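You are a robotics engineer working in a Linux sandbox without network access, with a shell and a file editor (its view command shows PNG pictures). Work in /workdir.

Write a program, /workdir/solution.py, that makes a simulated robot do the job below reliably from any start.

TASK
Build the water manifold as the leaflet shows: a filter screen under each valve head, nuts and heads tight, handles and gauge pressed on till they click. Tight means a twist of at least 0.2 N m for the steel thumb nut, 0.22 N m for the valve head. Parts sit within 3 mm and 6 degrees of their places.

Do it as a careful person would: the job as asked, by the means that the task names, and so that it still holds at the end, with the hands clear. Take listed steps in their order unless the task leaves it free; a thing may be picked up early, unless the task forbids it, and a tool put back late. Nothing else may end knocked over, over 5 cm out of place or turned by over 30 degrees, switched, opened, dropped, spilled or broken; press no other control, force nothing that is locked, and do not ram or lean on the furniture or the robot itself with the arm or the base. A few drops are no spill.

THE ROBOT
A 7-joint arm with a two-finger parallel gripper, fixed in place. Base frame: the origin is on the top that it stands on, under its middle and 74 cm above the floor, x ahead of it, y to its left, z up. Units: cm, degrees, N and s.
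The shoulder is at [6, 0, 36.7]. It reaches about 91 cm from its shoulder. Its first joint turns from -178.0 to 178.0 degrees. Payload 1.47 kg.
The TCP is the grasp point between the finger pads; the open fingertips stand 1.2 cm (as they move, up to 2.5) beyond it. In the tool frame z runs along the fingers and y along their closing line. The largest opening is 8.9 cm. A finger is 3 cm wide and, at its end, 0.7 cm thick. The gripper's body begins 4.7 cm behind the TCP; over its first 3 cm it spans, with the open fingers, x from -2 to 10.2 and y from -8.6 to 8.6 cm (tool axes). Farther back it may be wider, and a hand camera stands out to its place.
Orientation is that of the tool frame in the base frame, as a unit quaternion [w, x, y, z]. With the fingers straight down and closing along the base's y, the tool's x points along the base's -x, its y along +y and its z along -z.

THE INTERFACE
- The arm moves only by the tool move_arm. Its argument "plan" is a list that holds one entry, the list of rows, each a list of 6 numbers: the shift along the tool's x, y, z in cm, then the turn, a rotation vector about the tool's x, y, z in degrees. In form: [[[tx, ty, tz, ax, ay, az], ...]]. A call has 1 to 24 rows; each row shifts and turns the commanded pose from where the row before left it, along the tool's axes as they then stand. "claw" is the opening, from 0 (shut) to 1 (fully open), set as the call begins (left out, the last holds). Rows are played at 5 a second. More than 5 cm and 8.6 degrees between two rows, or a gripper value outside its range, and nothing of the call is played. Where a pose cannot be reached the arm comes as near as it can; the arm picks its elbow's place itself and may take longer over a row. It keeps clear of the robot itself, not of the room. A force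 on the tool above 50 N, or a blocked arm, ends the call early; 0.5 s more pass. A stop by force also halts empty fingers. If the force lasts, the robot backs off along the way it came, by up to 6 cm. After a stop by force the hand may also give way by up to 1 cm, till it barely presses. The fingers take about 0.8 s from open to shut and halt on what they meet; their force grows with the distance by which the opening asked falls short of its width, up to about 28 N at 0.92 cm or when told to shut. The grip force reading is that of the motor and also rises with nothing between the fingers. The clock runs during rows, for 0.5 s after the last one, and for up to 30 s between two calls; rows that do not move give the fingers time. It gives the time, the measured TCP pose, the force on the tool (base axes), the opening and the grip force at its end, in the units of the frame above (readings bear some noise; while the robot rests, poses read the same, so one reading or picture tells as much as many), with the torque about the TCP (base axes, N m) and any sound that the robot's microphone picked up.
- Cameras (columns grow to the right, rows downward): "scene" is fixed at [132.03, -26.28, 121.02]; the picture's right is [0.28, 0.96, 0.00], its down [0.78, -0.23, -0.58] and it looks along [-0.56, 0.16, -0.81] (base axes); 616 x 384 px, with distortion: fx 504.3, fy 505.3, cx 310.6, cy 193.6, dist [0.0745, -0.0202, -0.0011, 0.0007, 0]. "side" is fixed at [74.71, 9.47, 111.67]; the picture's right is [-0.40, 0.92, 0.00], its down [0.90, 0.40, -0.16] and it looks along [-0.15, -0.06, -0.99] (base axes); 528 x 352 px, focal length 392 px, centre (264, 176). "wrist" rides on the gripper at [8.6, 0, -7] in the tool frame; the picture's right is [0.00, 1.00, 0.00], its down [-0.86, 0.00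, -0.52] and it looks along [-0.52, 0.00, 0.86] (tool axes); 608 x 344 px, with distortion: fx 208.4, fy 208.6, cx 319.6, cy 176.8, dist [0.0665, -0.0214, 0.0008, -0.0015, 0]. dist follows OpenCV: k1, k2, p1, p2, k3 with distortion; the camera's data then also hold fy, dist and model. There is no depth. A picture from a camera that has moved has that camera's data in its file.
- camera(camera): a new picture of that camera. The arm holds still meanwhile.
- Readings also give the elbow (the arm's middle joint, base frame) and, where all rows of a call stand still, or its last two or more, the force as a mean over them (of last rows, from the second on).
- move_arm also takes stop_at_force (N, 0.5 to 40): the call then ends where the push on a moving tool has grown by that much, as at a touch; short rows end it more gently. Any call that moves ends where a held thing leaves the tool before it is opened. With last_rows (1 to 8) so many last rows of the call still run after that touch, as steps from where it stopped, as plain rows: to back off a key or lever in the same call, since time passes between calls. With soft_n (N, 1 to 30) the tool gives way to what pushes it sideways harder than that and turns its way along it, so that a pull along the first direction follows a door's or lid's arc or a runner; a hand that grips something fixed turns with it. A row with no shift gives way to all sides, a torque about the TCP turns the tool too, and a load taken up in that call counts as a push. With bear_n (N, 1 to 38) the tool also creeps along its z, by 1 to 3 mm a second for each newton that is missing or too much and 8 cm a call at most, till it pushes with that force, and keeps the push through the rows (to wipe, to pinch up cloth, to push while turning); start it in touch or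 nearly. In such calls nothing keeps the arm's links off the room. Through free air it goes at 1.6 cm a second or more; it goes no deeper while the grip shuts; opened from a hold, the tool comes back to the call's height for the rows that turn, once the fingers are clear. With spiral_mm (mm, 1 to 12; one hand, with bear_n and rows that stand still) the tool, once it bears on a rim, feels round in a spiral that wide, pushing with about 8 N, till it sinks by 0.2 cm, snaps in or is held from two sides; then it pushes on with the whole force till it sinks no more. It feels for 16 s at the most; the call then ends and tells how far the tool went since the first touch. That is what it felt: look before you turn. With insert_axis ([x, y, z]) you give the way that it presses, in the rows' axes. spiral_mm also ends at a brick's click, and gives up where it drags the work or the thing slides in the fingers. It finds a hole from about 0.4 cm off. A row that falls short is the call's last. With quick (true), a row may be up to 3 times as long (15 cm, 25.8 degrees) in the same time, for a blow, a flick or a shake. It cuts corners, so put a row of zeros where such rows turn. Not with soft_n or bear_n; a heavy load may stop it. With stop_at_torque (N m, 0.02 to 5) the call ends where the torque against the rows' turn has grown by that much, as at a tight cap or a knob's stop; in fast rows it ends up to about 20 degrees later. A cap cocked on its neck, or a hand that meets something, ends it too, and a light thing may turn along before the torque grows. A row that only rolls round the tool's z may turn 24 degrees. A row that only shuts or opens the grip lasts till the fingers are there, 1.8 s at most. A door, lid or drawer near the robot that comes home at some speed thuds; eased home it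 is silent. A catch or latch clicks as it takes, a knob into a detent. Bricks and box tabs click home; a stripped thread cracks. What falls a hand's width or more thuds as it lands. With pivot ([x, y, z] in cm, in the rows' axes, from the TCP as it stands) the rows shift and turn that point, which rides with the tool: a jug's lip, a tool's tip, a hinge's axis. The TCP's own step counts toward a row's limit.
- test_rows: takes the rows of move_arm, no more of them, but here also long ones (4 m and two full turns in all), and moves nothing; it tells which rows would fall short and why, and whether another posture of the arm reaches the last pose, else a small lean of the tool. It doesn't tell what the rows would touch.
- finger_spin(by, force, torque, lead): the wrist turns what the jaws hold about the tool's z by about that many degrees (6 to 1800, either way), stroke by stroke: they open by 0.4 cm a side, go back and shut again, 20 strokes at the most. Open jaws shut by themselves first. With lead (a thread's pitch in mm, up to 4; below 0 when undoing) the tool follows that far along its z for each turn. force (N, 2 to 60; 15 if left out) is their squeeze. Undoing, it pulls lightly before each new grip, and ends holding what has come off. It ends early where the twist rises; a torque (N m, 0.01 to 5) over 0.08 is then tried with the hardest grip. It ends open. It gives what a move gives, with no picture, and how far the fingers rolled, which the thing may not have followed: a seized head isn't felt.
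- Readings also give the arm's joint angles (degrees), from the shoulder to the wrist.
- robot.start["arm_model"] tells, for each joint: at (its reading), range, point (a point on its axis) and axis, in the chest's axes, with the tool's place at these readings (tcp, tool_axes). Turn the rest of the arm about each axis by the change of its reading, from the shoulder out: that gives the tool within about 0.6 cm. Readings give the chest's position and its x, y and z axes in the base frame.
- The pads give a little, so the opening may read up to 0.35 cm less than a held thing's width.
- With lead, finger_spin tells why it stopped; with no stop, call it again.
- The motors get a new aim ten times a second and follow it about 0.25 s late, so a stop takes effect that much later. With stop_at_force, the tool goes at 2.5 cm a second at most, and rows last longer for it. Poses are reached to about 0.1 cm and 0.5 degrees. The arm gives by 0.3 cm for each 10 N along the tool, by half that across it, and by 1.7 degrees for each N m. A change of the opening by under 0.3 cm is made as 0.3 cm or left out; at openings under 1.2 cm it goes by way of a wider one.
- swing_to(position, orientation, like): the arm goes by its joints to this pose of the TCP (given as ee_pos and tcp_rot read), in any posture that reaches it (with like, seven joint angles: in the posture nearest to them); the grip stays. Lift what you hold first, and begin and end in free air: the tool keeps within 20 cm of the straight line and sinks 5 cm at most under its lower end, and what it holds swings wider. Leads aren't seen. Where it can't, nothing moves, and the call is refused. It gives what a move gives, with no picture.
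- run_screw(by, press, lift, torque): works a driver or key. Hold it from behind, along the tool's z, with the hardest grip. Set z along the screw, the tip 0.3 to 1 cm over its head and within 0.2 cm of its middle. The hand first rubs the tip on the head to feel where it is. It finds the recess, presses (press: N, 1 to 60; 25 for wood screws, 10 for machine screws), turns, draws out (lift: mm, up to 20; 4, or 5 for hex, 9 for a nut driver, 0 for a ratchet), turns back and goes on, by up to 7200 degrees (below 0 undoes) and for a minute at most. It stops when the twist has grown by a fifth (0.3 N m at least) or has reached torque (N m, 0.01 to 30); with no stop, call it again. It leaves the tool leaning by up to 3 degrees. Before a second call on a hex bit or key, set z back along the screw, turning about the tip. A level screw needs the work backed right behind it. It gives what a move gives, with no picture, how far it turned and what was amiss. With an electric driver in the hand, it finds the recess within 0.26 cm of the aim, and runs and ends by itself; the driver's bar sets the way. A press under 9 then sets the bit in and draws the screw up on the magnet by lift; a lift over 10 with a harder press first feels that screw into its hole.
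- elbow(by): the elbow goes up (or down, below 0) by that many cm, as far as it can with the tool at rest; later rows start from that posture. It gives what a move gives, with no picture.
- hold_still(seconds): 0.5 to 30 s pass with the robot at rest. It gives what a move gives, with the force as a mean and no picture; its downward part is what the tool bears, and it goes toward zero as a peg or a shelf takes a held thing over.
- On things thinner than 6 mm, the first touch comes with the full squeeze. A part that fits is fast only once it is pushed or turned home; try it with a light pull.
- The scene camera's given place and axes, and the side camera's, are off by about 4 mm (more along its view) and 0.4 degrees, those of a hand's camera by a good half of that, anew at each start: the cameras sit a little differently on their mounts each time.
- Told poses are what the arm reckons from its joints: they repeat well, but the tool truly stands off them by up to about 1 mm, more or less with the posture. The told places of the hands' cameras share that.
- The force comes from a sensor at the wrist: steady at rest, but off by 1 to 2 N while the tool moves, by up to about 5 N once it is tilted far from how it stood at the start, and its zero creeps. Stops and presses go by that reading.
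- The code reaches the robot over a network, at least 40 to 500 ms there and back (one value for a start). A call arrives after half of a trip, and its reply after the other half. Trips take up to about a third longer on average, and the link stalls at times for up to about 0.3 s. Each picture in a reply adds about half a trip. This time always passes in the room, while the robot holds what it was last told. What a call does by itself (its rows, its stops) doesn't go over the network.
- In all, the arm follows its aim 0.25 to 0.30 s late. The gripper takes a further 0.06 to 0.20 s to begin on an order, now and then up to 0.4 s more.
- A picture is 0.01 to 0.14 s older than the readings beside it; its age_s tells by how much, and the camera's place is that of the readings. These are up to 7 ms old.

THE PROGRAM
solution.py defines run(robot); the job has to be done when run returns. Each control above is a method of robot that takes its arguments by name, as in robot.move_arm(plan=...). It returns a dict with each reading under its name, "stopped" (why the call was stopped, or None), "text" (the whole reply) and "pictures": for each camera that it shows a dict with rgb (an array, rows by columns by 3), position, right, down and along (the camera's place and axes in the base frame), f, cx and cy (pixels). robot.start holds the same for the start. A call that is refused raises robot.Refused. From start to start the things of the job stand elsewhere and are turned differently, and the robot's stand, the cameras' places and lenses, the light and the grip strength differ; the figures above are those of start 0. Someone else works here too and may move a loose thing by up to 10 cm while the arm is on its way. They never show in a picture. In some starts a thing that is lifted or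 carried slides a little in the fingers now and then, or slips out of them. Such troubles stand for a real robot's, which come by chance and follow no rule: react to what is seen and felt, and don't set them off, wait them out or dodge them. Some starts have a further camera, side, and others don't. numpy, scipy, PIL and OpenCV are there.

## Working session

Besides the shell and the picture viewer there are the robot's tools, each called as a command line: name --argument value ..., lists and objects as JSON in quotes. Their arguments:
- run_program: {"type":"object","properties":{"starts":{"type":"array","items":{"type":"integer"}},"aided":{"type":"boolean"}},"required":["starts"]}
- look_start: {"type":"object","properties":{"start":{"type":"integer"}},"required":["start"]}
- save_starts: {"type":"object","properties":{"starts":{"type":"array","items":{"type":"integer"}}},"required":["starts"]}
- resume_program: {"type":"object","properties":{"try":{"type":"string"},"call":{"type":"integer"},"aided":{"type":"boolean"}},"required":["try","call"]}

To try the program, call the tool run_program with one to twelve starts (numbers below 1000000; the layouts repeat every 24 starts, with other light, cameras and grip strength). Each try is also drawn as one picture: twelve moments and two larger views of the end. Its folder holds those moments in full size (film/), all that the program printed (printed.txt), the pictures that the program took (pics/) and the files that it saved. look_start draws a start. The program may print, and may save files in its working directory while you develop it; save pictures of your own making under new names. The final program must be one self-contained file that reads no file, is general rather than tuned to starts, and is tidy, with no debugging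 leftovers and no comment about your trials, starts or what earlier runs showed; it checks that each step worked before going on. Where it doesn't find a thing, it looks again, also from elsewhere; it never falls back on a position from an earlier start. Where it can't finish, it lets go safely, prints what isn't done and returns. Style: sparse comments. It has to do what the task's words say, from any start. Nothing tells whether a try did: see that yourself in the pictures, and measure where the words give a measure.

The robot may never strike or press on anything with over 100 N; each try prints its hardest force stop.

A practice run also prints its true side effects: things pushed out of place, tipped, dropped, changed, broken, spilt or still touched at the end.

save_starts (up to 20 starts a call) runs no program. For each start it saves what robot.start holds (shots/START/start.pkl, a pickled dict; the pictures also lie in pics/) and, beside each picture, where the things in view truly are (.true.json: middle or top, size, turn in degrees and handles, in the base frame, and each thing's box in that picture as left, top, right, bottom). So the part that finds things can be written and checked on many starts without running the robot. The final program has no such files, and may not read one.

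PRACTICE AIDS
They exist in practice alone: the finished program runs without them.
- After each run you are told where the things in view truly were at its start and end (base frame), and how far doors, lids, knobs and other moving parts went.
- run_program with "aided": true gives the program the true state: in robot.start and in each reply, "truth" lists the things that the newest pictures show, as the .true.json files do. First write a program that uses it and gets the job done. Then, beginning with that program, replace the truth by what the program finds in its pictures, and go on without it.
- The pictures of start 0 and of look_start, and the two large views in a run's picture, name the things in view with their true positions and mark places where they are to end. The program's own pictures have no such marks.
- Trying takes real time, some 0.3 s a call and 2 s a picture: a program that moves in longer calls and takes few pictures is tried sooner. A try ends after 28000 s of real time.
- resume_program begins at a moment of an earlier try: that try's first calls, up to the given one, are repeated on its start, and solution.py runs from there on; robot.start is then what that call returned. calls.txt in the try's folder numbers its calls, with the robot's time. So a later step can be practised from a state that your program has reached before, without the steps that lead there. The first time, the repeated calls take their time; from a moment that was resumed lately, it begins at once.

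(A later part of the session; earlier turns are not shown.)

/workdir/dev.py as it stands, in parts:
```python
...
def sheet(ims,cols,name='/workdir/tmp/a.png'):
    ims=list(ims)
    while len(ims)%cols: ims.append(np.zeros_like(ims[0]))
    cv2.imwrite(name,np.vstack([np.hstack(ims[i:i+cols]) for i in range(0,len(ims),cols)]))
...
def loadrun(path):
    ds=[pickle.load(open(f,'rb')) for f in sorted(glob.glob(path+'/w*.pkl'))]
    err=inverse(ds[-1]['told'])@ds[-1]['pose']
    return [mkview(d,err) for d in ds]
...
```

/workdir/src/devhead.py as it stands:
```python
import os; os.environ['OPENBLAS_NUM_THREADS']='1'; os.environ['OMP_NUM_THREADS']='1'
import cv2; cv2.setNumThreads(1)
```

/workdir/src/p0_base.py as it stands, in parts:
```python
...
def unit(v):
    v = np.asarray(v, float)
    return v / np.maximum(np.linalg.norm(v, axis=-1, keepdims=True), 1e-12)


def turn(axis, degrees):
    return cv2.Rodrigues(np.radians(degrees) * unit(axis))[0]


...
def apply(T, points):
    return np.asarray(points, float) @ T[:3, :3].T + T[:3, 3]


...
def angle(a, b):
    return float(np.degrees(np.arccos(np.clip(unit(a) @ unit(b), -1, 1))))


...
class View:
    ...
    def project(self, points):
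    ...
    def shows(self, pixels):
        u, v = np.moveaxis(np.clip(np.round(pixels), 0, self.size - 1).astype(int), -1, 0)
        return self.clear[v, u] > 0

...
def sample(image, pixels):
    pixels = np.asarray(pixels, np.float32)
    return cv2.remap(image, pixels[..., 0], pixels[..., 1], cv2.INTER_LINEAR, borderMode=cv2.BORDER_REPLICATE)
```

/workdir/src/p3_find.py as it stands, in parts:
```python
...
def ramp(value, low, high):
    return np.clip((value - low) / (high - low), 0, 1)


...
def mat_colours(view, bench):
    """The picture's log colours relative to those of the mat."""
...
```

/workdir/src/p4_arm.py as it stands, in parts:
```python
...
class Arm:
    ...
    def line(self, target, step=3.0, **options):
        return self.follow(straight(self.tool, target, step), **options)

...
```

run_program --starts '[24,25,27,28,29,30,31,32,33,34,35,36]' --aided true

```text
start 24: the program ran to its end; ended at 42 s after 29 calls; force stops 0; side effects: none; picture: runs/015_start24/film.png
truly, at the start (base frame, cm): manifold bracket middle [51.0, -10.1, 4.5], turned 135.0 degrees; hot water bar middle [64.4, -37.9, 3.4], turned 135.0 degrees; cold water bar middle [70.1, -32.3, 3.4], turned 135.0 degrees; clamp bar middle [78.7, -30.5, 1.9], turned -135.0 degrees; clamp bar middle [81.7, -24.3, 1.9], turned 62.0 degrees; filter screen middle [68.4, -5.1, 2.5], turned 107.0 degrees; filter screen middle [33.1, -10.2, 2.5], turned 77.0 degrees; filter screen middle [40.5, 23.6, 2.5], turned -116.0 degrees; filter screen middle [28.2, 23.0, 2.5], turned -136.0 degrees; steel thumb nut middle [73.0, -9.8, 2.1], turned -165.0 degrees; steel thumb nut middle [66.4, -0.9, 2.1], turned -151.0 degrees; valve head middle [43.9, 15.5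, 2.8], turned -11.0 degrees; valve head middle [40.6, 8.7, 2.8], turned 6.0 degrees; valve head middle [37.0, 19.1, 2.8], turned 30.0 degrees; valve head middle [23.5, 27.6, 1.4], turned -138.0 degrees; red valve handle middle [33.9, -1.4, 2.1], turned -55.0 degrees
truly, at the end (base frame, cm): manifold bracket middle [51.0, -10.1, 4.5], turned 135.0 degrees; hot water bar middle [64.4, -37.9, 3.4], turned 135.0 degrees; cold water bar middle [70.1, -32.3, 3.4], turned 135.0 degrees; clamp bar middle [78.7, -30.5, 1.9], turned -135.0 degrees; clamp bar middle [81.7, -24.3, 1.9], turned 62.0 degrees; filter screen middle [68.4, -5.1, 2.5], turned 107.0 degrees; filter screen middle [33.1, -10.2, 2.5], turned 77.0 degrees; filter screen middle [40.5, 23.6, 2.5], turned -116.0 degrees; filter screen middle [28.2, 23.0, 2.5], turned -136.0 degrees; steel thumb nut middle [73.0, -9.8, 2.1], turned -165.0 degrees; steel thumb nut middle [66.4, -0.9, 2.1], turned -151.0 degrees; valve head middle [43.9, 15.5, 2.8], turned -11.0 degrees; valve head middle [40.6, 8.7, 2.8], turned 6.0 degrees; valve head middle [37.0, 19.1, 2.8], turned 30.0 degrees; valve head middle [23.5, 27.6, 1.4], turned -138.0 degrees; red valve handle middle [33.9, -1.4, 2.1], turned -55.0 degrees

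start 25: the program ran to its end; ended at 39 s after 28 calls; force stops 0; side effects: none; picture: runs/015_start25/film.png
truly, at the start (base frame, cm): manifold bracket middle [47.8, 4.1, 4.5], turned 138.0 degrees; hot water bar middle [62.9, -22.9, 3.4], turned 138.0 degrees; cold water bar middle [68.2, -16.9, 3.4], turned 138.0 degrees; clamp bar middle [80.1, -17.3, 1.9], turned -109.0 degrees; clamp bar middle [88.4, -14.2, 1.9], turned -153.0 degrees; filter screen middle [48.2, 27.2, 2.5], turned -123.0 degrees; filter screen middle [33.8, 26.9, 2.5], turned -61.0 degrees; filter screen middle [35.5, 0.1, 2.5], turned -39.0 degrees; filter screen middle [26.9, 33.0, 2.5], turned 47.0 degrees; steel thumb nut middle [63.8, 5.5, 2.1], turned 31.0 degrees; steel thumb nut middle [45.0, -12.8, 2.1], turned 159.0 degrees; valve head middle [39.4, 31.4, 2.8], turned 35.0 degrees; valve head middle [17.4, 9.5, 1.7], turned -42.0 degrees; valve head middle [33.7, 35.8, 2.8], turned -51.0 degrees; valve head middle [23.2, 46.0, 1.4], turned -170.0 degrees; red valve handle middle [26.5, 12.1, 2.1], turned 110.0 degrees
truly, at the end (base frame, cm): manifold bracket middle [47.8, 4.1, 4.5], turned 138.0 degrees; hot water bar middle [62.9, -22.9, 3.4], turned 138.0 degrees; cold water bar middle [68.2, -16.9, 3.4], turned 138.0 degrees; clamp bar middle [80.1, -17.3, 1.9], turned -109.0 degrees; clamp bar middle [88.4, -14.2, 1.9], turned -153.0 degrees; filter screen middle [48.2, 27.2, 2.5], turned -123.0 degrees; filter screen middle [33.8, 26.9, 2.5], turned -61.0 degrees; filter screen middle [35.5, 0.1, 2.5], turned -39.0 degrees; filter screen middle [26.9, 33.0, 2.5], turned 47.0 degrees; steel thumb nut middle [63.8, 5.5, 2.1], turned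 31.0 degrees; steel thumb nut middle [45.0, -12.8, 2.1], turned 159.0 degrees; valve head middle [39.4, 31.4, 2.8], turned 35.0 degrees; valve head middle [17.4, 9.5, 1.7], turned -42.0 degrees; valve head middle [33.7, 35.8, 2.8], turned -51.0 degrees; valve head middle [23.2, 46.0, 1.4], turned -170.0 degrees; red valve handle middle [26.5, 12.1, 2.1], turned 110.0 degrees

start 27: the program ran to its end; ended at 38 s after 28 calls; force stops 0; side effects: none; picture: runs/015_start27/film.png
truly, at the start (base frame, cm): manifold bracket middle [54.8, -0.9, 4.5], turned 132.0 degrees; hot water bar middle [67.1, -29.2, 3.4], turned 132.0 degrees; cold water bar middle [73.0, -23.8, 3.4], turned 132.0 degrees; clamp bar middle [81.7, -22.4, 1.9], turned -138.0 degrees; clamp bar middle [85.4, -19.0, 1.9], turned -138.0 degrees; filter screen middle [67.5, 5.6, 2.5], turned -178.0 degrees; filter screen middle [38.7, -4.2, 2.5], turned 23.0 degrees; filter screen middle [53.5, 26.5, 2.5], turned -119.0 degrees; filter screen middle [27.3, 34.1, 0.7], turned -138.0 degrees; steel thumb nut middle [70.8, 1.7, 2.1], turned -95.0 degrees; steel thumb nut middle [87.9, -11.6, 2.1], turned 46.0 degrees; valve head middle [42.4, 28.9, 2.8], turned 7.0 degrees; valve head middle [35.8, 22.1, 2.8], turned 164.0 degrees; valve head middle [42.8, 40.8, 1.8], turned 123.0 degrees; valve head middle [26.1, 25.5, 2.8], turned -84.0 degrees; red valve handle middle [38.5, 9.4, 2.1], turned 94.0 degrees
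truly, at the end (base frame, cm): manifold bracket middle [54.8, -0.9, 4.5], turned 132.0 degrees; hot water bar middle [67.1, -29.2, 3.4], turned 132.0 degrees; cold water bar middle [73.0, -23.8, 3.4], turned 132.0 degrees; clamp bar middle [81.7, -22.4, 1.9], turned -138.0 degrees; clamp bar middle [85.4, -19.0, 1.9], turned -138.0 degrees; filter screen middle [67.5, 5.6, 2.5], turned -178.0 degrees; filter screen middle [38.7, -4.2, 2.5], turned 23.0 degrees; filter screen middle [53.5, 26.5, 2.5], turned -119.0 degrees; filter screen middle [27.3, 34.1, 0.7], turned -138.0 degrees; steel thumb nut middle [70.8, 1.7, 2.1], turned -95.0 degrees; steel thumb nut middle [87.9, -11.6, 2.1], turned 46.0 degrees; valve head middle [42.4, 28.9, 2.8], turned 7.0 degrees; valve head middle [35.8, 22.1, 2.8], turned 164.0 degrees; valve head middle [42.8, 40.8, 1.8], turned 123.0 degrees; valve head middle [26.1, 25.5, 2.8], turned -84.0 degrees; red valve handle middle [38.5, 9.4, 2.1], turned 94.0 degrees

start 28: the program ran to its end; ended at 44 s after 26 calls; force stops 0; side effects: none; picture: runs/015_start28/film.png
truly, at the start (base frame, cm): manifold bracket middle [45.2, 3.2, 4.5], turned 138.0 degrees; hot water bar middle [60.3, -23.7, 3.4], turned 138.0 degrees; cold water bar middle [67.6, -20.3, 3.4], turned 135.0 degrees; clamp bar middle [74.2, -15.4, 1.9], turned -132.0 degrees; clamp bar middle [81.6, -13.7, 1.9], turned -164.0 degrees; filter screen middle [27.7, 26.2, 2.5], turned 135.0 degrees; filter screen middle [31.7, 13.8, 2.5], turned -121.0 degrees; filter screen middle [36.8, 20.4, 2.5], turned -151.0 degrees; filter screen middle [16.9, 24.4, 2.5], turned -55.0 degrees; steel thumb nut middle [65.3, 11.4, 1.2], turned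 -52.0 degrees; steel thumb nut middle [65.4, -0.8, 2.1], turned -43.0 degrees; valve head middle [29.3, 41.0, 2.8], turned 113.0 degrees; valve head middle [27.2, 2.1, 2.8], turned -73.0 degrees; valve head middle [37.7, -6.7, 2.8], turned 122.0 degrees; valve head middle [17.4, 33.2, 2.8], turned 21.0 degrees; red valve handle middle [23.3, 6.4, 2.1], turned 154.0 degrees
truly, at the end (base frame, cm): manifold bracket middle [45.2, 3.2, 4.5], turned 138.0 degrees; hot water bar middle [60.3, -23.7, 3.4], turned 138.0 degrees; cold water bar middle [67.6, -20.3, 3.4], turned 135.0 degrees; clamp bar middle [74.2, -15.4, 1.9], turned -132.0 degrees; clamp bar middle [81.6, -13.7, 1.9], turned -164.0 degrees; filter screen middle [27.7, 26.2, 2.5], turned 135.0 degrees; filter screen middle [31.7, 13.8, 2.5], turned -121.0 degrees; filter screen middle [36.8, 20.4, 2.5], turned -151.0 degrees; filter screen middle [16.9, 24.4, 2.5], turned -55.0 degrees; steel thumb nut middle [65.3, 11.4, 1.2], turned -52.0 degrees; steel thumb nut middle [65.4, -0.8, 2.1], turned -43.0 degrees; valve head middle [29.3, 41.0, 2.8], turned 113.0 degrees; valve head middle [27.2, 2.1, 2.8], turned -73.0 degrees; valve head middle [37.7, -6.7, 2.8], turned 122.0 degrees; valve head middle [17.4, 33.2, 2.8], turned 21.0 degrees; red valve handle middle [23.3, 6.4, 2.1], turned 154.0 degrees

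start 29: the program ran to its end; ended at 46 s after 29 calls; force stops 0; side effects: none; picture: runs/015_start29/film.png
truly, at the start (base frame, cm): manifold bracket middle [47.1, -21.4, 4.5], turned 86.0 degrees; hot water bar middle [35.2, -49.9, 3.4], turned 86.0 degrees; cold water bar middle [43.2, -50.4, 3.4], turned 86.0 degrees; clamp bar middle [50.3, -55.7, 1.9], turned 176.0 degrees; clamp bar middle [58.9, -63.5, 1.9], turned -27.0 degrees; filter screen middle [61.0, -24.8, 2.5], turned -48.0 degrees; filter screen middle [50.7, 10.0, 2.5], turned 82.0 degrees; filter screen middle [53.7, -4.9, 2.5], turned 86.0 degrees; filter screen middle [54.7, 12.0, 2.5], turned -159.0 degrees; steel thumb nut middle [62.5, -50.7, 2.1], turned 114.0 degrees; steel thumb nut middle [65.6, -36.8, 1.2], turned 88.0 degrees; valve head middle [58.4, -5.1, 2.8], turned -21.0 degrees; valve head middle [65.1, -8.1, 2.8], turned -76.0 degrees; valve head middle [69.8, 6.9, 1.6], turned 147.0 degrees; valve head middle [53.8, 18.0, 2.8], turned 52.0 degrees; red valve handle middle [37.4, -2.5, 2.1], turned -108.0 degrees
truly, at the end (base frame, cm): manifold bracket middle [47.1, -21.4, 4.5], turned 86.0 degrees; hot water bar middle [35.2, -49.9, 3.4], turned 86.0 degrees; cold water bar middle [43.2, -50.4, 3.4], turned 86.0 degrees; clamp bar middle [50.3, -55.7, 1.9], turned 176.0 degrees; clamp bar middle [58.9, -63.5, 1.9], turned -27.0 degrees; filter screen middle [61.0, -24.8, 2.5], turned -48.0 degrees; filter screen middle [50.7, 10.0, 2.5], turned 82.0 degrees; filter screen middle [53.7, -4.9, 2.5], turned 86.0 degrees; filter screen middle [54.7, 12.0, 2.5], turned -159.0 degrees; steel thumb nut middle [62.5, -50.7, 2.1], turned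 114.0 degrees; steel thumb nut middle [65.6, -36.8, 1.2], turned 88.0 degrees; valve head middle [58.4, -5.1, 2.8], turned -21.0 degrees; valve head middle [65.1, -8.1, 2.8], turned -76.0 degrees; valve head middle [69.8, 6.9, 1.6], turned 147.0 degrees; valve head middle [53.8, 18.0, 2.8], turned 52.0 degrees; red valve handle middle [37.4, -2.5, 2.1], turned -108.0 degrees

start 30: the program ran to its end; ended at 48 s after 28 calls; force stops 0; side effects: none; picture: runs/015_start30/film.png
truly, at the start (base frame, cm): manifold bracket middle [47.4, 6.6, 4.5], turned 140.0 degrees; hot water bar middle [63.4, -19.8, 3.4], turned 140.0 degrees; cold water bar middle [68.6, -13.7, 3.4], turned 140.0 degrees; clamp bar middle [77.0, -11.0, 1.9], turned -130.0 degrees; clamp bar middle [86.9, -7.7, 1.9], turned -106.0 degrees; filter screen middle [36.6, 35.7, 2.5], turned -86.0 degrees; filter screen middle [35.5, 1.3, 2.5], turned -125.0 degrees; filter screen middle [39.7, 33.0, 2.5], turned -89.0 degrees; filter screen middle [17.6, 44.2, 1.3], turned -59.0 degrees; steel thumb nut middle [62.7, 12.5, 2.1], turned -97.0 degrees; steel thumb nut middle [76.9, 3.6, 2.1], turned 61.0 degrees; valve head middle [42.4, -5.5, 2.8], turned -22.0 degrees; valve head middle [32.0, 36.9, 2.8], turned 110.0 degrees; valve head middle [27.4, 9.8, 2.8], turned -157.0 degrees; valve head middle [15.6, 30.6, 2.8], turned -176.0 degrees; red valve handle middle [16.5, 16.5, 2.1], turned -133.0 degrees
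truly, at the end (base frame, cm): manifold bracket middle [47.4, 6.6, 4.5], turned 140.0 degrees; hot water bar middle [63.4, -19.8, 3.4], turned 140.0 degrees; cold water bar middle [68.6, -13.7, 3.4], turned 140.0 degrees; clamp bar middle [77.0, -11.0, 1.9], turned -130.0 degrees; clamp bar middle [86.9, -7.7, 1.9], turned -106.0 degrees; filter screen middle [36.6, 35.7, 2.5], turned -86.0 degrees; filter screen middle [35.5, 1.3, 2.5], turned -125.0 degrees; filter screen middle [39.7, 33.0, 2.5], turned -89.0 degrees; filter screen middle [17.6, 44.2, 1.3], turned -59.0 degrees; steel thumb nut middle [62.7, 12.5, 2.1], turned -97.0 degrees; steel thumb nut middle [76.9, 3.6, 2.1], turned 61.0 degrees; valve head middle [42.4, -5.5, 2.8], turned -22.0 degrees; valve head middle [32.0, 36.9, 2.8], turned 110.0 degrees; valve head middle [27.4, 9.8, 2.8], turned -157.0 degrees; valve head middle [15.6, 30.6, 2.8], turned -176.0 degrees; red valve handle middle [16.5, 16.5, 2.1], turned -133.0 degrees

start 31: the program ran to its end; ended at 50 s after 29 calls; force stops 0; side effects: none; picture: runs/015_start31/film.png
truly, at the start (base frame, cm): manifold bracket middle [52.7, -11.3, 4.5], turned 131.0 degrees; hot water bar middle [64.2, -39.9, 3.4], turned 131.0 degrees; cold water bar middle [70.3, -34.7, 3.4], turned 131.0 degrees; clamp bar middle [79.1, -33.5, 1.9], turned -139.0 degrees; clamp bar middle [83.2, -27.2, 1.9], turned -140.0 degrees; filter screen middle [38.4, -1.6, 2.5], turned 40.0 degrees; filter screen middle [69.4, 0.8, 0.7], turned 127.0 degrees; filter screen middle [55.0, 6.4, 2.5], turned -64.0 degrees; filter screen middle [33.0, 24.9, 2.5], turned -50.0 degrees; steel thumb nut middle [74.8, -10.3, 2.1], turned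 -14.0 degrees; steel thumb nut middle [64.6, -4.5, 2.1], turned 66.0 degrees; valve head middle [45.1, 22.7, 2.8], turned -136.0 degrees; valve head middle [38.6, -13.1, 2.8], turned -51.0 degrees; valve head middle [46.3, 9.2, 2.8], turned 108.0 degrees; valve head middle [36.2, 22.0, 2.8], turned -167.0 degrees; red valve handle middle [33.8, -3.1, 2.1], turned 131.0 degrees
truly, at the end (base frame, cm): manifold bracket middle [52.7, -11.3, 4.5], turned 131.0 degrees; hot water bar middle [64.2, -39.9, 3.4], turned 131.0 degrees; cold water bar middle [70.3, -34.7, 3.4], turned 131.0 degrees; clamp bar middle [79.1, -33.5, 1.9], turned -139.0 degrees; clamp bar middle [83.2, -27.2, 1.9], turned -140.0 degrees; filter screen middle [38.4, -1.6, 2.5], turned 40.0 degrees; filter screen middle [69.4, 0.8, 0.7], turned 127.0 degrees; filter screen middle [55.0, 6.4, 2.5], turned -64.0 degrees; filter screen middle [33.0, 24.9, 2.5], turned -50.0 degrees; steel thumb nut middle [74.8, -10.3, 2.1], turned -14.0 degrees; steel thumb nut middle [64.6, -4.5, 2.1], turned 66.0 degrees; valve head middle [45.1, 22.7, 2.8], turned -136.0 degrees; valve head middle [38.6, -13.1, 2.8], turned -51.0 degrees; valve head middle [46.3, 9.2, 2.8], turned 108.0 degrees; valve head middle [36.2, 22.0, 2.8], turned -167.0 degrees; red valve handle middle [33.8, -3.1, 2.1], turned 131.0 degrees

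start 32: the program ran to its end; ended at 42 s after 27 calls; force stops 0; side effects: none; picture: runs/015_start32/film.png
truly, at the start (base frame, cm): manifold bracket middle [50.0, 2.6, 4.5], turned 133.0 degrees; hot water bar middle [62.9, -25.4, 3.4], turned 133.0 degrees; cold water bar middle [70.9, -20.5, 3.4], turned -55.0 degrees; clamp bar middle [77.4, -18.3, 1.9], turned -137.0 degrees; clamp bar middle [81.0, -17.6, 1.9], turned 44.0 degrees; filter screen middle [36.3, -0.3, 2.5], turned 121.0 degrees; filter screen middle [41.5, 33.2, 2.5], turned -82.0 degrees; filter screen middle [45.1, 28.5, 2.5], turned -73.0 degrees; filter screen middle [28.7, 33.3, 2.5], turned -157.0 degrees; steel thumb nut middle [72.2, 0.1, 2.1], turned 176.0 degrees; steel thumb nut middle [71.0, 11.8, 0.9], turned 108.0 degrees; valve head middle [33.7, 30.0, 2.8], turned 95.0 degrees; valve head middle [27.5, 25.2, 2.8], turned 46.0 degrees; valve head middle [39.8, 21.7, 2.8], turned -55.0 degrees; valve head middle [26.1, 39.8, 1.4], turned -26.0 degrees; red valve handle middle [31.1, 14.8, 2.1], turned -1.0 degrees
truly, at the end (base frame, cm): manifold bracket middle [50.0, 2.6, 4.5], turned 133.0 degrees; hot water bar middle [62.9, -25.4, 3.4], turned 133.0 degrees; cold water bar middle [70.9, -20.5, 3.4], turned -55.0 degrees; clamp bar middle [77.4, -18.3, 1.9], turned -137.0 degrees; clamp bar middle [81.0, -17.6, 1.9], turned 44.0 degrees; filter screen middle [36.3, -0.3, 2.5], turned 121.0 degrees; filter screen middle [41.5, 33.2, 2.5], turned -82.0 degrees; filter screen middle [45.1, 28.5, 2.5], turned -73.0 degrees; filter screen middle [28.7, 33.3, 2.5], turned -157.0 degrees; steel thumb nut middle [72.2, 0.1, 2.1], turned 176.0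 degrees; steel thumb nut middle [71.0, 11.8, 0.9], turned 108.0 degrees; valve head middle [33.7, 30.0, 2.8], turned 95.0 degrees; valve head middle [27.5, 25.2, 2.8], turned 46.0 degrees; valve head middle [39.8, 21.7, 2.8], turned -55.0 degrees; valve head middle [26.1, 39.8, 1.4], turned -26.0 degrees; red valve handle middle [31.1, 14.8, 2.1], turned -1.0 degrees

start 33: the program ran to its end; ended at 40 s after 28 calls; force stops 0; side effects: none; picture: runs/015_start33/film.png
truly, at the start (base frame, cm): manifold bracket middle [33.1, -32.4, 4.5], turned 83.0 degrees; hot water bar middle [19.2, -70.5, 3.1], turned 90.0 degrees; cold water bar middle [27.7, -61.1, 3.4], turned 83.0 degrees; clamp bar middle [32.7, -56.6, 1.9], turned -9.0 degrees; clamp bar middle [36.9, -74.5, 1.9], turned -116.0 degrees; filter screen middle [48.0, -40.3, 2.5], turned 41.0 degrees; filter screen middle [48.5, -32.0, 2.5], turned -57.0 degrees; filter screen middle [52.1, -2.5, 2.5], turned -10.0 degrees; filter screen middle [37.8, 13.3, 1.3], turned 108.0 degrees; steel thumb nut middle [44.1, -40.3, 2.1], turned -9.0 degrees; steel thumb nut middle [45.3, -64.1, 2.1], turned -67.0 degrees; valve head middle [51.1, -15.6, 2.8], turned -8.0 degrees; valve head middle [51.5, -9.0, 2.8], turned 177.0 degrees; valve head middle [42.2, -2.0, 2.8], turned 59.0 degrees; valve head middle [35.4, 3.5, 2.8], turned 33.0 degrees; red valve handle middle [32.7, -7.6, 2.1], turned 63.0 degrees
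truly, at the end (base frame, cm): manifold bracket middle [33.1, -32.4, 4.5], turned 83.0 degrees; hot water bar middle [19.2, -70.5, 3.1], turned 90.0 degrees; cold water bar middle [27.7, -61.1, 3.4], turned 83.0 degrees; clamp bar middle [32.7, -56.6, 1.9], turned -9.0 degrees; clamp bar middle [36.9, -74.5, 1.9], turned -116.0 degrees; filter screen middle [48.0, -40.3, 2.5], turned 41.0 degrees; filter screen middle [48.5, -32.0, 2.5], turned -57.0 degrees; filter screen middle [52.1, -2.5, 2.5], turned -10.0 degrees; filter screen middle [37.8, 13.3, 1.3], turned 108.0 degrees; steel thumb nut middle [44.1, -40.3, 2.1], turned -9.0 degrees; steel thumb nut middle [45.3, -64.1, 2.1], turned -67.0 degrees; valve head middle [51.1, -15.6, 2.8], turned -8.0 degrees; valve head middle [51.5, -9.0, 2.8], turned 177.0 degrees; valve head middle [42.2, -2.0, 2.8], turned 59.0 degrees; valve head middle [35.4, 3.5, 2.8], turned 33.0 degrees; red valve handle middle [32.7, -7.6, 2.1], turned 63.0 degrees

start 34: the program ran to its end; ended at 36 s after 28 calls; force stops 0; side effects: none; picture: runs/015_start34/film.png
truly, at the start (base frame, cm): manifold bracket middle [50.3, 14.7, 4.5], turned 142.0 degrees; hot water bar middle [67.1, -11.2, 3.4], turned 142.0 degrees; cold water bar middle [72.1, -4.9, 3.4], turned 142.0 degrees; clamp bar middle [82.9, -4.2, 1.9], turned -128.0 degrees; clamp bar middle [87.0, 4.7, 1.9], turned 101.0 degrees; filter screen middle [40.3, 7.3, 2.5], turned -148.0 degrees; filter screen middle [39.5, 45.2, 2.5], turned -113.0 degrees; filter screen middle [40.3, 40.5, 2.5], turned 36.0 degrees; filter screen middle [18.8, 28.6, 2.5], turned 41.0 degrees; steel thumb nut middle [73.1, 6.3, 2.1], turned -79.0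 degrees; steel thumb nut middle [65.1, 22.8, 2.1], turned -94.0 degrees; valve head middle [37.1, 33.8, 2.8], turned -32.0 degrees; valve head middle [43.3, 35.7, 2.8], turned 133.0 degrees; valve head middle [28.4, 52.9, 2.8], turned 20.0 degrees; valve head middle [14.7, 44.2, 1.6], turned -52.0 degrees; red valve handle middle [30.2, 19.0, 2.1], turned 142.0 degrees
truly, at the end (base frame, cm): manifold bracket middle [50.3, 14.7, 4.5], turned 142.0 degrees; hot water bar middle [67.1, -11.2, 3.4], turned 142.0 degrees; cold water bar middle [72.1, -4.9, 3.4], turned 142.0 degrees; clamp bar middle [82.9, -4.2, 1.9], turned -128.0 degrees; clamp bar middle [87.0, 4.7, 1.9], turned 101.0 degrees; filter screen middle [40.3, 7.3, 2.5], turned -148.0 degrees; filter screen middle [39.5, 45.2, 2.5], turned -113.0 degrees; filter screen middle [40.3, 40.5, 2.5], turned 36.0 degrees; filter screen middle [18.8, 28.6, 2.5], turned 41.0 degrees; steel thumb nut middle [73.1, 6.3, 2.1], turned -79.0 degrees; steel thumb nut middle [65.1, 22.8, 2.1], turned -94.0 degrees; valve head middle [37.1, 33.8, 2.8], turned -32.0 degrees; valve head middle [43.3, 35.7, 2.8], turned 133.0 degrees; valve head middle [28.4, 52.9, 2.8], turned 20.0 degrees; valve head middle [14.7, 44.2, 1.6], turned -52.0 degrees; red valve handle middle [30.2, 19.0, 2.1], turned 142.0 degrees

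start 35: the program ran to its end; ended at 41 s after 28 calls; force stops 0; side effects: none; picture: runs/015_start35/film.png
truly, at the start (base frame, cm): manifold bracket middle [53.4, -12.0, 4.5], turned 133.0 degrees; hot water bar middle [66.3, -40.1, 3.4], turned 133.0 degrees; cold water bar middle [72.1, -34.6, 3.4], turned 133.0 degrees; clamp bar middle [79.3, -32.6, 1.9], turned 47.0 degrees; clamp bar middle [78.2, -23.0, 1.9], turned -138.0 degrees; filter screen middle [39.7, 14.9, 2.5], turned -119.0 degrees; filter screen middle [46.1, 7.4, 2.5], turned -167.0 degrees; filter screen middle [46.4, 25.2, 0.7], turned -46.0 degrees; filter screen middle [29.9, 24.6, 1.3], turned -17.0 degrees; steel thumb nut middle [50.6, -29.3, 2.1], turned -93.0 degrees; steel thumb nut middle [61.7, -1.2, 2.1], turned -65.0 degrees; valve head middle [35.9, 6.9, 2.8], turned -70.0 degrees; valve head middle [55.7, 10.5, 2.8], turned 120.0 degrees; valve head middle [32.5, 11.5, 3.7], turned 133.0 degrees; valve head middle [23.2, 10.0, 2.8], turned -52.0 degrees; red valve handle middle [34.2, -4.8, 2.1], turned 133.0 degrees
truly, at the end (base frame, cm): manifold bracket middle [53.4, -12.0, 4.5], turned 133.0 degrees; hot water bar middle [66.3, -40.1, 3.4], turned 133.0 degrees; cold water bar middle [72.1, -34.6, 3.4], turned 133.0 degrees; clamp bar middle [79.3, -32.6, 1.9], turned 47.0 degrees; clamp bar middle [78.2, -23.0, 1.9], turned -138.0 degrees; filter screen middle [39.7, 14.9, 2.5], turned -119.0 degrees; filter screen middle [46.1, 7.4, 2.5], turned -167.0 degrees; filter screen middle [46.4, 25.2, 0.7], turned -46.0 degrees; filter screen middle [29.9, 24.6, 1.3], turned -17.0 degrees; steel thumb nut middle [50.6, -29.3, 2.1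], turned -93.0 degrees; steel thumb nut middle [61.7, -1.2, 2.1], turned -65.0 degrees; valve head middle [35.9, 6.9, 2.8], turned -70.0 degrees; valve head middle [55.7, 10.5, 2.8], turned 120.0 degrees; valve head middle [32.5, 11.5, 3.7], turned 133.0 degrees; valve head middle [23.2, 10.0, 2.8], turned -52.0 degrees; red valve handle middle [34.2, -4.8, 2.1], turned 133.0 degrees

start 36: the program ran to its end; ended at 44 s after 27 calls; force stops 0; side effects: none; picture: runs/015_start36/film.png
truly, at the start (base frame, cm): manifold bracket middle [49.4, 3.8, 4.5], turned 129.0 degrees; hot water bar middle [60.0, -25.1, 3.4], turned 129.0 degrees; cold water bar middle [66.2, -20.1, 3.4], turned 129.0 degrees; clamp bar middle [78.4, -22.3, 1.9], turned 25.0 degrees; clamp bar middle [78.9, -16.0, 1.9], turned -141.0 degrees; filter screen middle [32.5, 3.0, 2.5], turned -46.0 degrees; filter screen middle [44.8, 36.9, 2.5], turned -87.0 degrees; filter screen middle [54.9, 29.9, 0.7], turned -49.0 degrees; filter screen middle [29.1, 37.8, 2.5], turned 30.0 degrees; steel thumb nut middle [76.1, -3.8, 2.1], turned -138.0 degrees; steel thumb nut middle [69.4, -3.8, 2.1], turned -57.0 degrees; valve head middle [40.2, 31.3, 2.8], turned -101.0 degrees; valve head middle [45.1, 24.3, 2.8], turned 3.0 degrees; valve head middle [40.1, 18.2, 2.8], turned -139.0 degrees; valve head middle [39.9, 41.8, 2.8], turned 55.0 degrees; red valve handle middle [34.2, 15.6, 2.1], turned 111.0 degrees
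truly, at the end (base frame, cm): manifold bracket middle [49.4, 3.8, 4.5], turned 129.0 degrees; hot water bar middle [60.0, -25.1, 3.4], turned 129.0 degrees; cold water bar middle [66.2, -20.1, 3.4], turned 129.0 degrees; clamp bar middle [78.4, -22.3, 1.9], turned 25.0 degrees; clamp bar middle [78.9, -16.0, 1.9], turned -141.0 degrees; filter screen middle [32.5, 3.0, 2.5], turned -46.0 degrees; filter screen middle [44.8, 36.9, 2.5], turned -87.0 degrees; filter screen middle [54.9, 29.9, 0.7], turned -49.0 degrees; filter screen middle [29.1, 37.8, 2.5], turned 30.0 degrees; steel thumb nut middle [76.1, -3.8, 2.1], turned -138.0 degrees; steel thumb nut middle [69.4, -3.8, 2.1], turned -57.0 degrees; valve head middle [40.2, 31.3, 2.8], turned -101.0 degrees; valve head middle [45.1, 24.3, 2.8], turned 3.0 degrees; valve head middle [40.1, 18.2, 2.8], turned -139.0 degrees; valve head middle [39.9, 41.8, 2.8], turned 55.0 degrees; red valve handle middle [34.2, 15.6, 2.1], turned 111.0 degrees
```

```bash
cd /workdir; for d in runs/015*; do echo $d $(ls $d/w*.pkl | wc -l) $(grep -c False $d/log.txt) $(tail -1 $d/log.txt); done
```

```text
runs/015_start24 13 0 cpu 7.57 mem 155.6
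runs/015_start25 13 0 cpu 7.38 mem 154.33
runs/015_start27 13 0 cpu 7.38 mem 155.68
runs/015_start28 12 4 cpu 7.48 mem 163.02
runs/015_start29 13 0 cpu 7.53 mem 156.06
runs/015_start30 13 0 cpu 7.17 mem 156.14
runs/015_start31 13 0 cpu 7.36 mem 155.79
runs/015_start32 13 0 cpu 7.35 mem 155.06
runs/015_start33 13 0 cpu 7.52 mem 155.11
runs/015_start34 13 0 cpu 7.61 mem 155.3
runs/015_start35 13 0 cpu 7.65 mem 155.79
runs/015_start36 13 0 cpu 7.35 mem 154.92
```

```bash
cd /workdir && cat > col.py <<'EOF'
from dev import *
rng=np.random.default_rng(0)
S={}
for run in sorted(glob.glob('runs/015*')):
    V=loadrun(run); B=V[-1].d['bracket']
    tr={(t['name'],tuple(t['centre'])):t for v in V for t in v.d['truth']}
    if run.endswith('24'): print([k for k in tr if 'handle' in k[0] or k[0] not in('filter screen','valve head','clamp bar')])
    for v in V[4:]:
        c=mat_colours(v,B)
        def add(k,P):
            P=np.array(P,float).reshape(-1,3); u=v.project(P); ok=v.shows(u)&(np.linalg.norm((P-v.eye)[:,:2],axis=1)<28)
            if ok.any(): S.setdefault(k,[]).extend(sample(c,u[ok][None])[0])
        cs=np.array([t['centre'] for t in tr.values()])
        for k,P in (('mat',rng.uniform([-41,-17,1.2],[41,13,1.2],(600,3))),('wood',np.vstack([rng.uniform([-55,-22,0],[-44,12,0],(100,3)),rng.uniform([44,-22,0],[52,10,0],(100,3)),rng.uniform([-44,-22.5,0],[44,-20,0],(100,3))]))):
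            P=P[((abs(P[:,0])>18)|(abs(P[:,1])>13))&~((P[:,0]<-10)&(P[:,1]>-16)&(k=='mat'))]; P=apply(B,P); P=P[np.linalg.norm(P[:,None]-cs,axis=2).min(1)>5]; add(k,P)
        for t in tr.values():
            p=np.array(t['centre']); n=t['name']; a=rng.uniform(0,6.28,12); ring=np.c_[np.cos(a),np.sin(a),0*a]
            if n=='valve head': add('brass',p+ring*.7)
            elif t['tilt']: continue
            elif n=='steel thumb nut': add('steel',p+ring*.8+Z*.9)
            elif n=='clamp bar': add('steel',p+Z*.7+np.outer([-5,-3,-1,1,3,5],turn(Z,t['yaw'])@Y))
            elif n=='filter screen':
                add('white',p+ring*.3+Z*1.3)
                if angle(v.eye-p,Z)>25: add('mesh',p+.74*unit((v.eye-p)*(1,1,0))+ring*.1)
            elif 'handle' in n: add(n.split()[0],p+ring*1.15+Z*.9)
            elif 'gauge' in n: add('dial',p+ring*.9+Z*2)
        add('brown',apply(B,(7,-14.7,2.6))+ring*1.1)
pickle.dump(S,open('tmp/col.pkl','wb'))
cols=dict(mat=(0,160,0),wood=(0,120,255),brass=(0,220,220),steel=(255,0,255),white=(255,255,255),dial=(255,255,0),mesh=(120,120,120),red=(0,0,255),blue=(255,80,0),brown=(60,60,130))
ims=[np.zeros((700,800,3),np.uint8) for _ in range(2)]
for k in cols:
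    r,g,b=np.array(S[k]).T
    print(k,len(r),*[f'{n} {np.percentile(x,[1,10,50,90,99]).round(2)}' for n,x in (('g',g),('g-b',g-b),('r-g',r-g),('r-b',r-b))])
    for im,(x,y) in zip(ims,((g-b,(r-g)*1.5),(r-b,g*.4))):
        u=(400+x*400).astype(int).clip(0,799); w=(400-y*400).astype(int).clip(0,699); im[w,u]=cols[k]
for im in ims:
    for t in np.arange(-1,1.01,.25): cv2.line(im,(int(400+t*400),395),(int(400+t*400),405),(200,200,200)); cv2.line(im,(395,int(400+t*400)),(405,int(400+t*400)),(200,200,200))
sheet([cv2.dilate(i,np.ones((2,2))) for i in ims],2)
EOF
rm -f tmp/a.png; python col.py
```

```text
[('manifold bracket', (51.0, -10.1, 4.5)), ('hot water bar', (64.4, -37.9, 3.4)), ('cold water bar', (70.1, -32.3, 3.4)), ('steel thumb nut', (73.0, -9.8, 2.1)), ('steel thumb nut', (66.4, -0.9, 2.1)), ('red valve handle', (33.9, -1.4, 2.1))]
mat 4380 g [-0.98 -0.28  0.02  0.15  0.37] g-b [-0.68 -0.06 -0.01  0.03  0.1 ] r-g [-0.45 -0.03 -0.    0.02  0.7 ] r-b [-1.12 -0.07 -0.01  0.05  0.59]
wood 6649 g [-0.47 -0.13  0.04  0.19  0.31] g-b [-0.22 -0.03  0.03  0.08  0.13] r-g [-0.08  0.03  0.06  0.09  0.12] r-b [-0.29 -0.    0.09  0.17  0.25]
brass 1633 g [-1.05 -0.8  -0.39  0.27  0.6 ] g-b [-0.05  0.29  0.5   0.7   0.98] r-g [-0.12  0.    0.13  0.21  0.28] r-b [-0.15  0.29  0.62  0.9   1.25]
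steel 1002 g [-0.59 -0.46  0.17  0.54  0.67] g-b [-0.3  -0.28 -0.24 -0.18 -0.12] r-g [-0.15 -0.14 -0.11 -0.07 -0.04] r-b [-0.44 -0.42 -0.36 -0.26 -0.18]
white 1350 g [0.09 0.21 0.36 0.52 0.61] g-b [-0.26 -0.23 -0.2  -0.18 -0.15] r-g [-0.16 -0.12 -0.1  -0.08 -0.07] r-b [-0.4  -0.34 -0.3  -0.26 -0.22]Traceback (most recent call last):
  File "/workdir/col.py", line 32, in <module>
    r,g,b=np.array(S[k]).T
                   ~^^^
KeyError: 'dial'
```

View /workdir/tmp/a.png

```text
The path /workdir/tmp/a.png does not exist. Please provide a valid path.
```

```bash
cd /workdir && cat > /tmp/v.py <<'EOF'
import sys; sys.path.insert(0,'/workdir')
from dev import *
ims=[]
for run,i in (('015_start32',6),('015_start32',8),('015_start25',4),('008_start21',4),('008_start14',6),('015_start33',9)):
    V=loadrun('runs/'+run); v=V[i]; r,g,b=np.moveaxis(mat_colours(v,V[-1].d['bracket']),-1,0)
    red=ramp(r-g-np.maximum(g-b,0),.25,.5); blue=ramp(b-r,.6,.85); brass=ramp(g-b,.14,.3); neutral=ramp(b-r,.1,.2)*(1-blue)
    im=red[...,None]*(0,0,255)+blue[...,None]*(255,60,0)+brass[...,None]*(0,200,200)+neutral[...,None]*(120+130*ramp(g,-.6,.2))[...,None]+ramp(-g,.5,.9)[...,None]*(0,90,0)*(1-brass-red-blue)[...,None]
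    ims+=[v.rgb[:,:,::-1],im.clip(0,255).astype(np.uint8)]
sheet([ims[i] for i in (0,2,4,1,3,5,6,8,10,7,9,11)],3)
EOF
rm -f tmp/a.png; python /tmp/v.py
```

```text
(no output)
```

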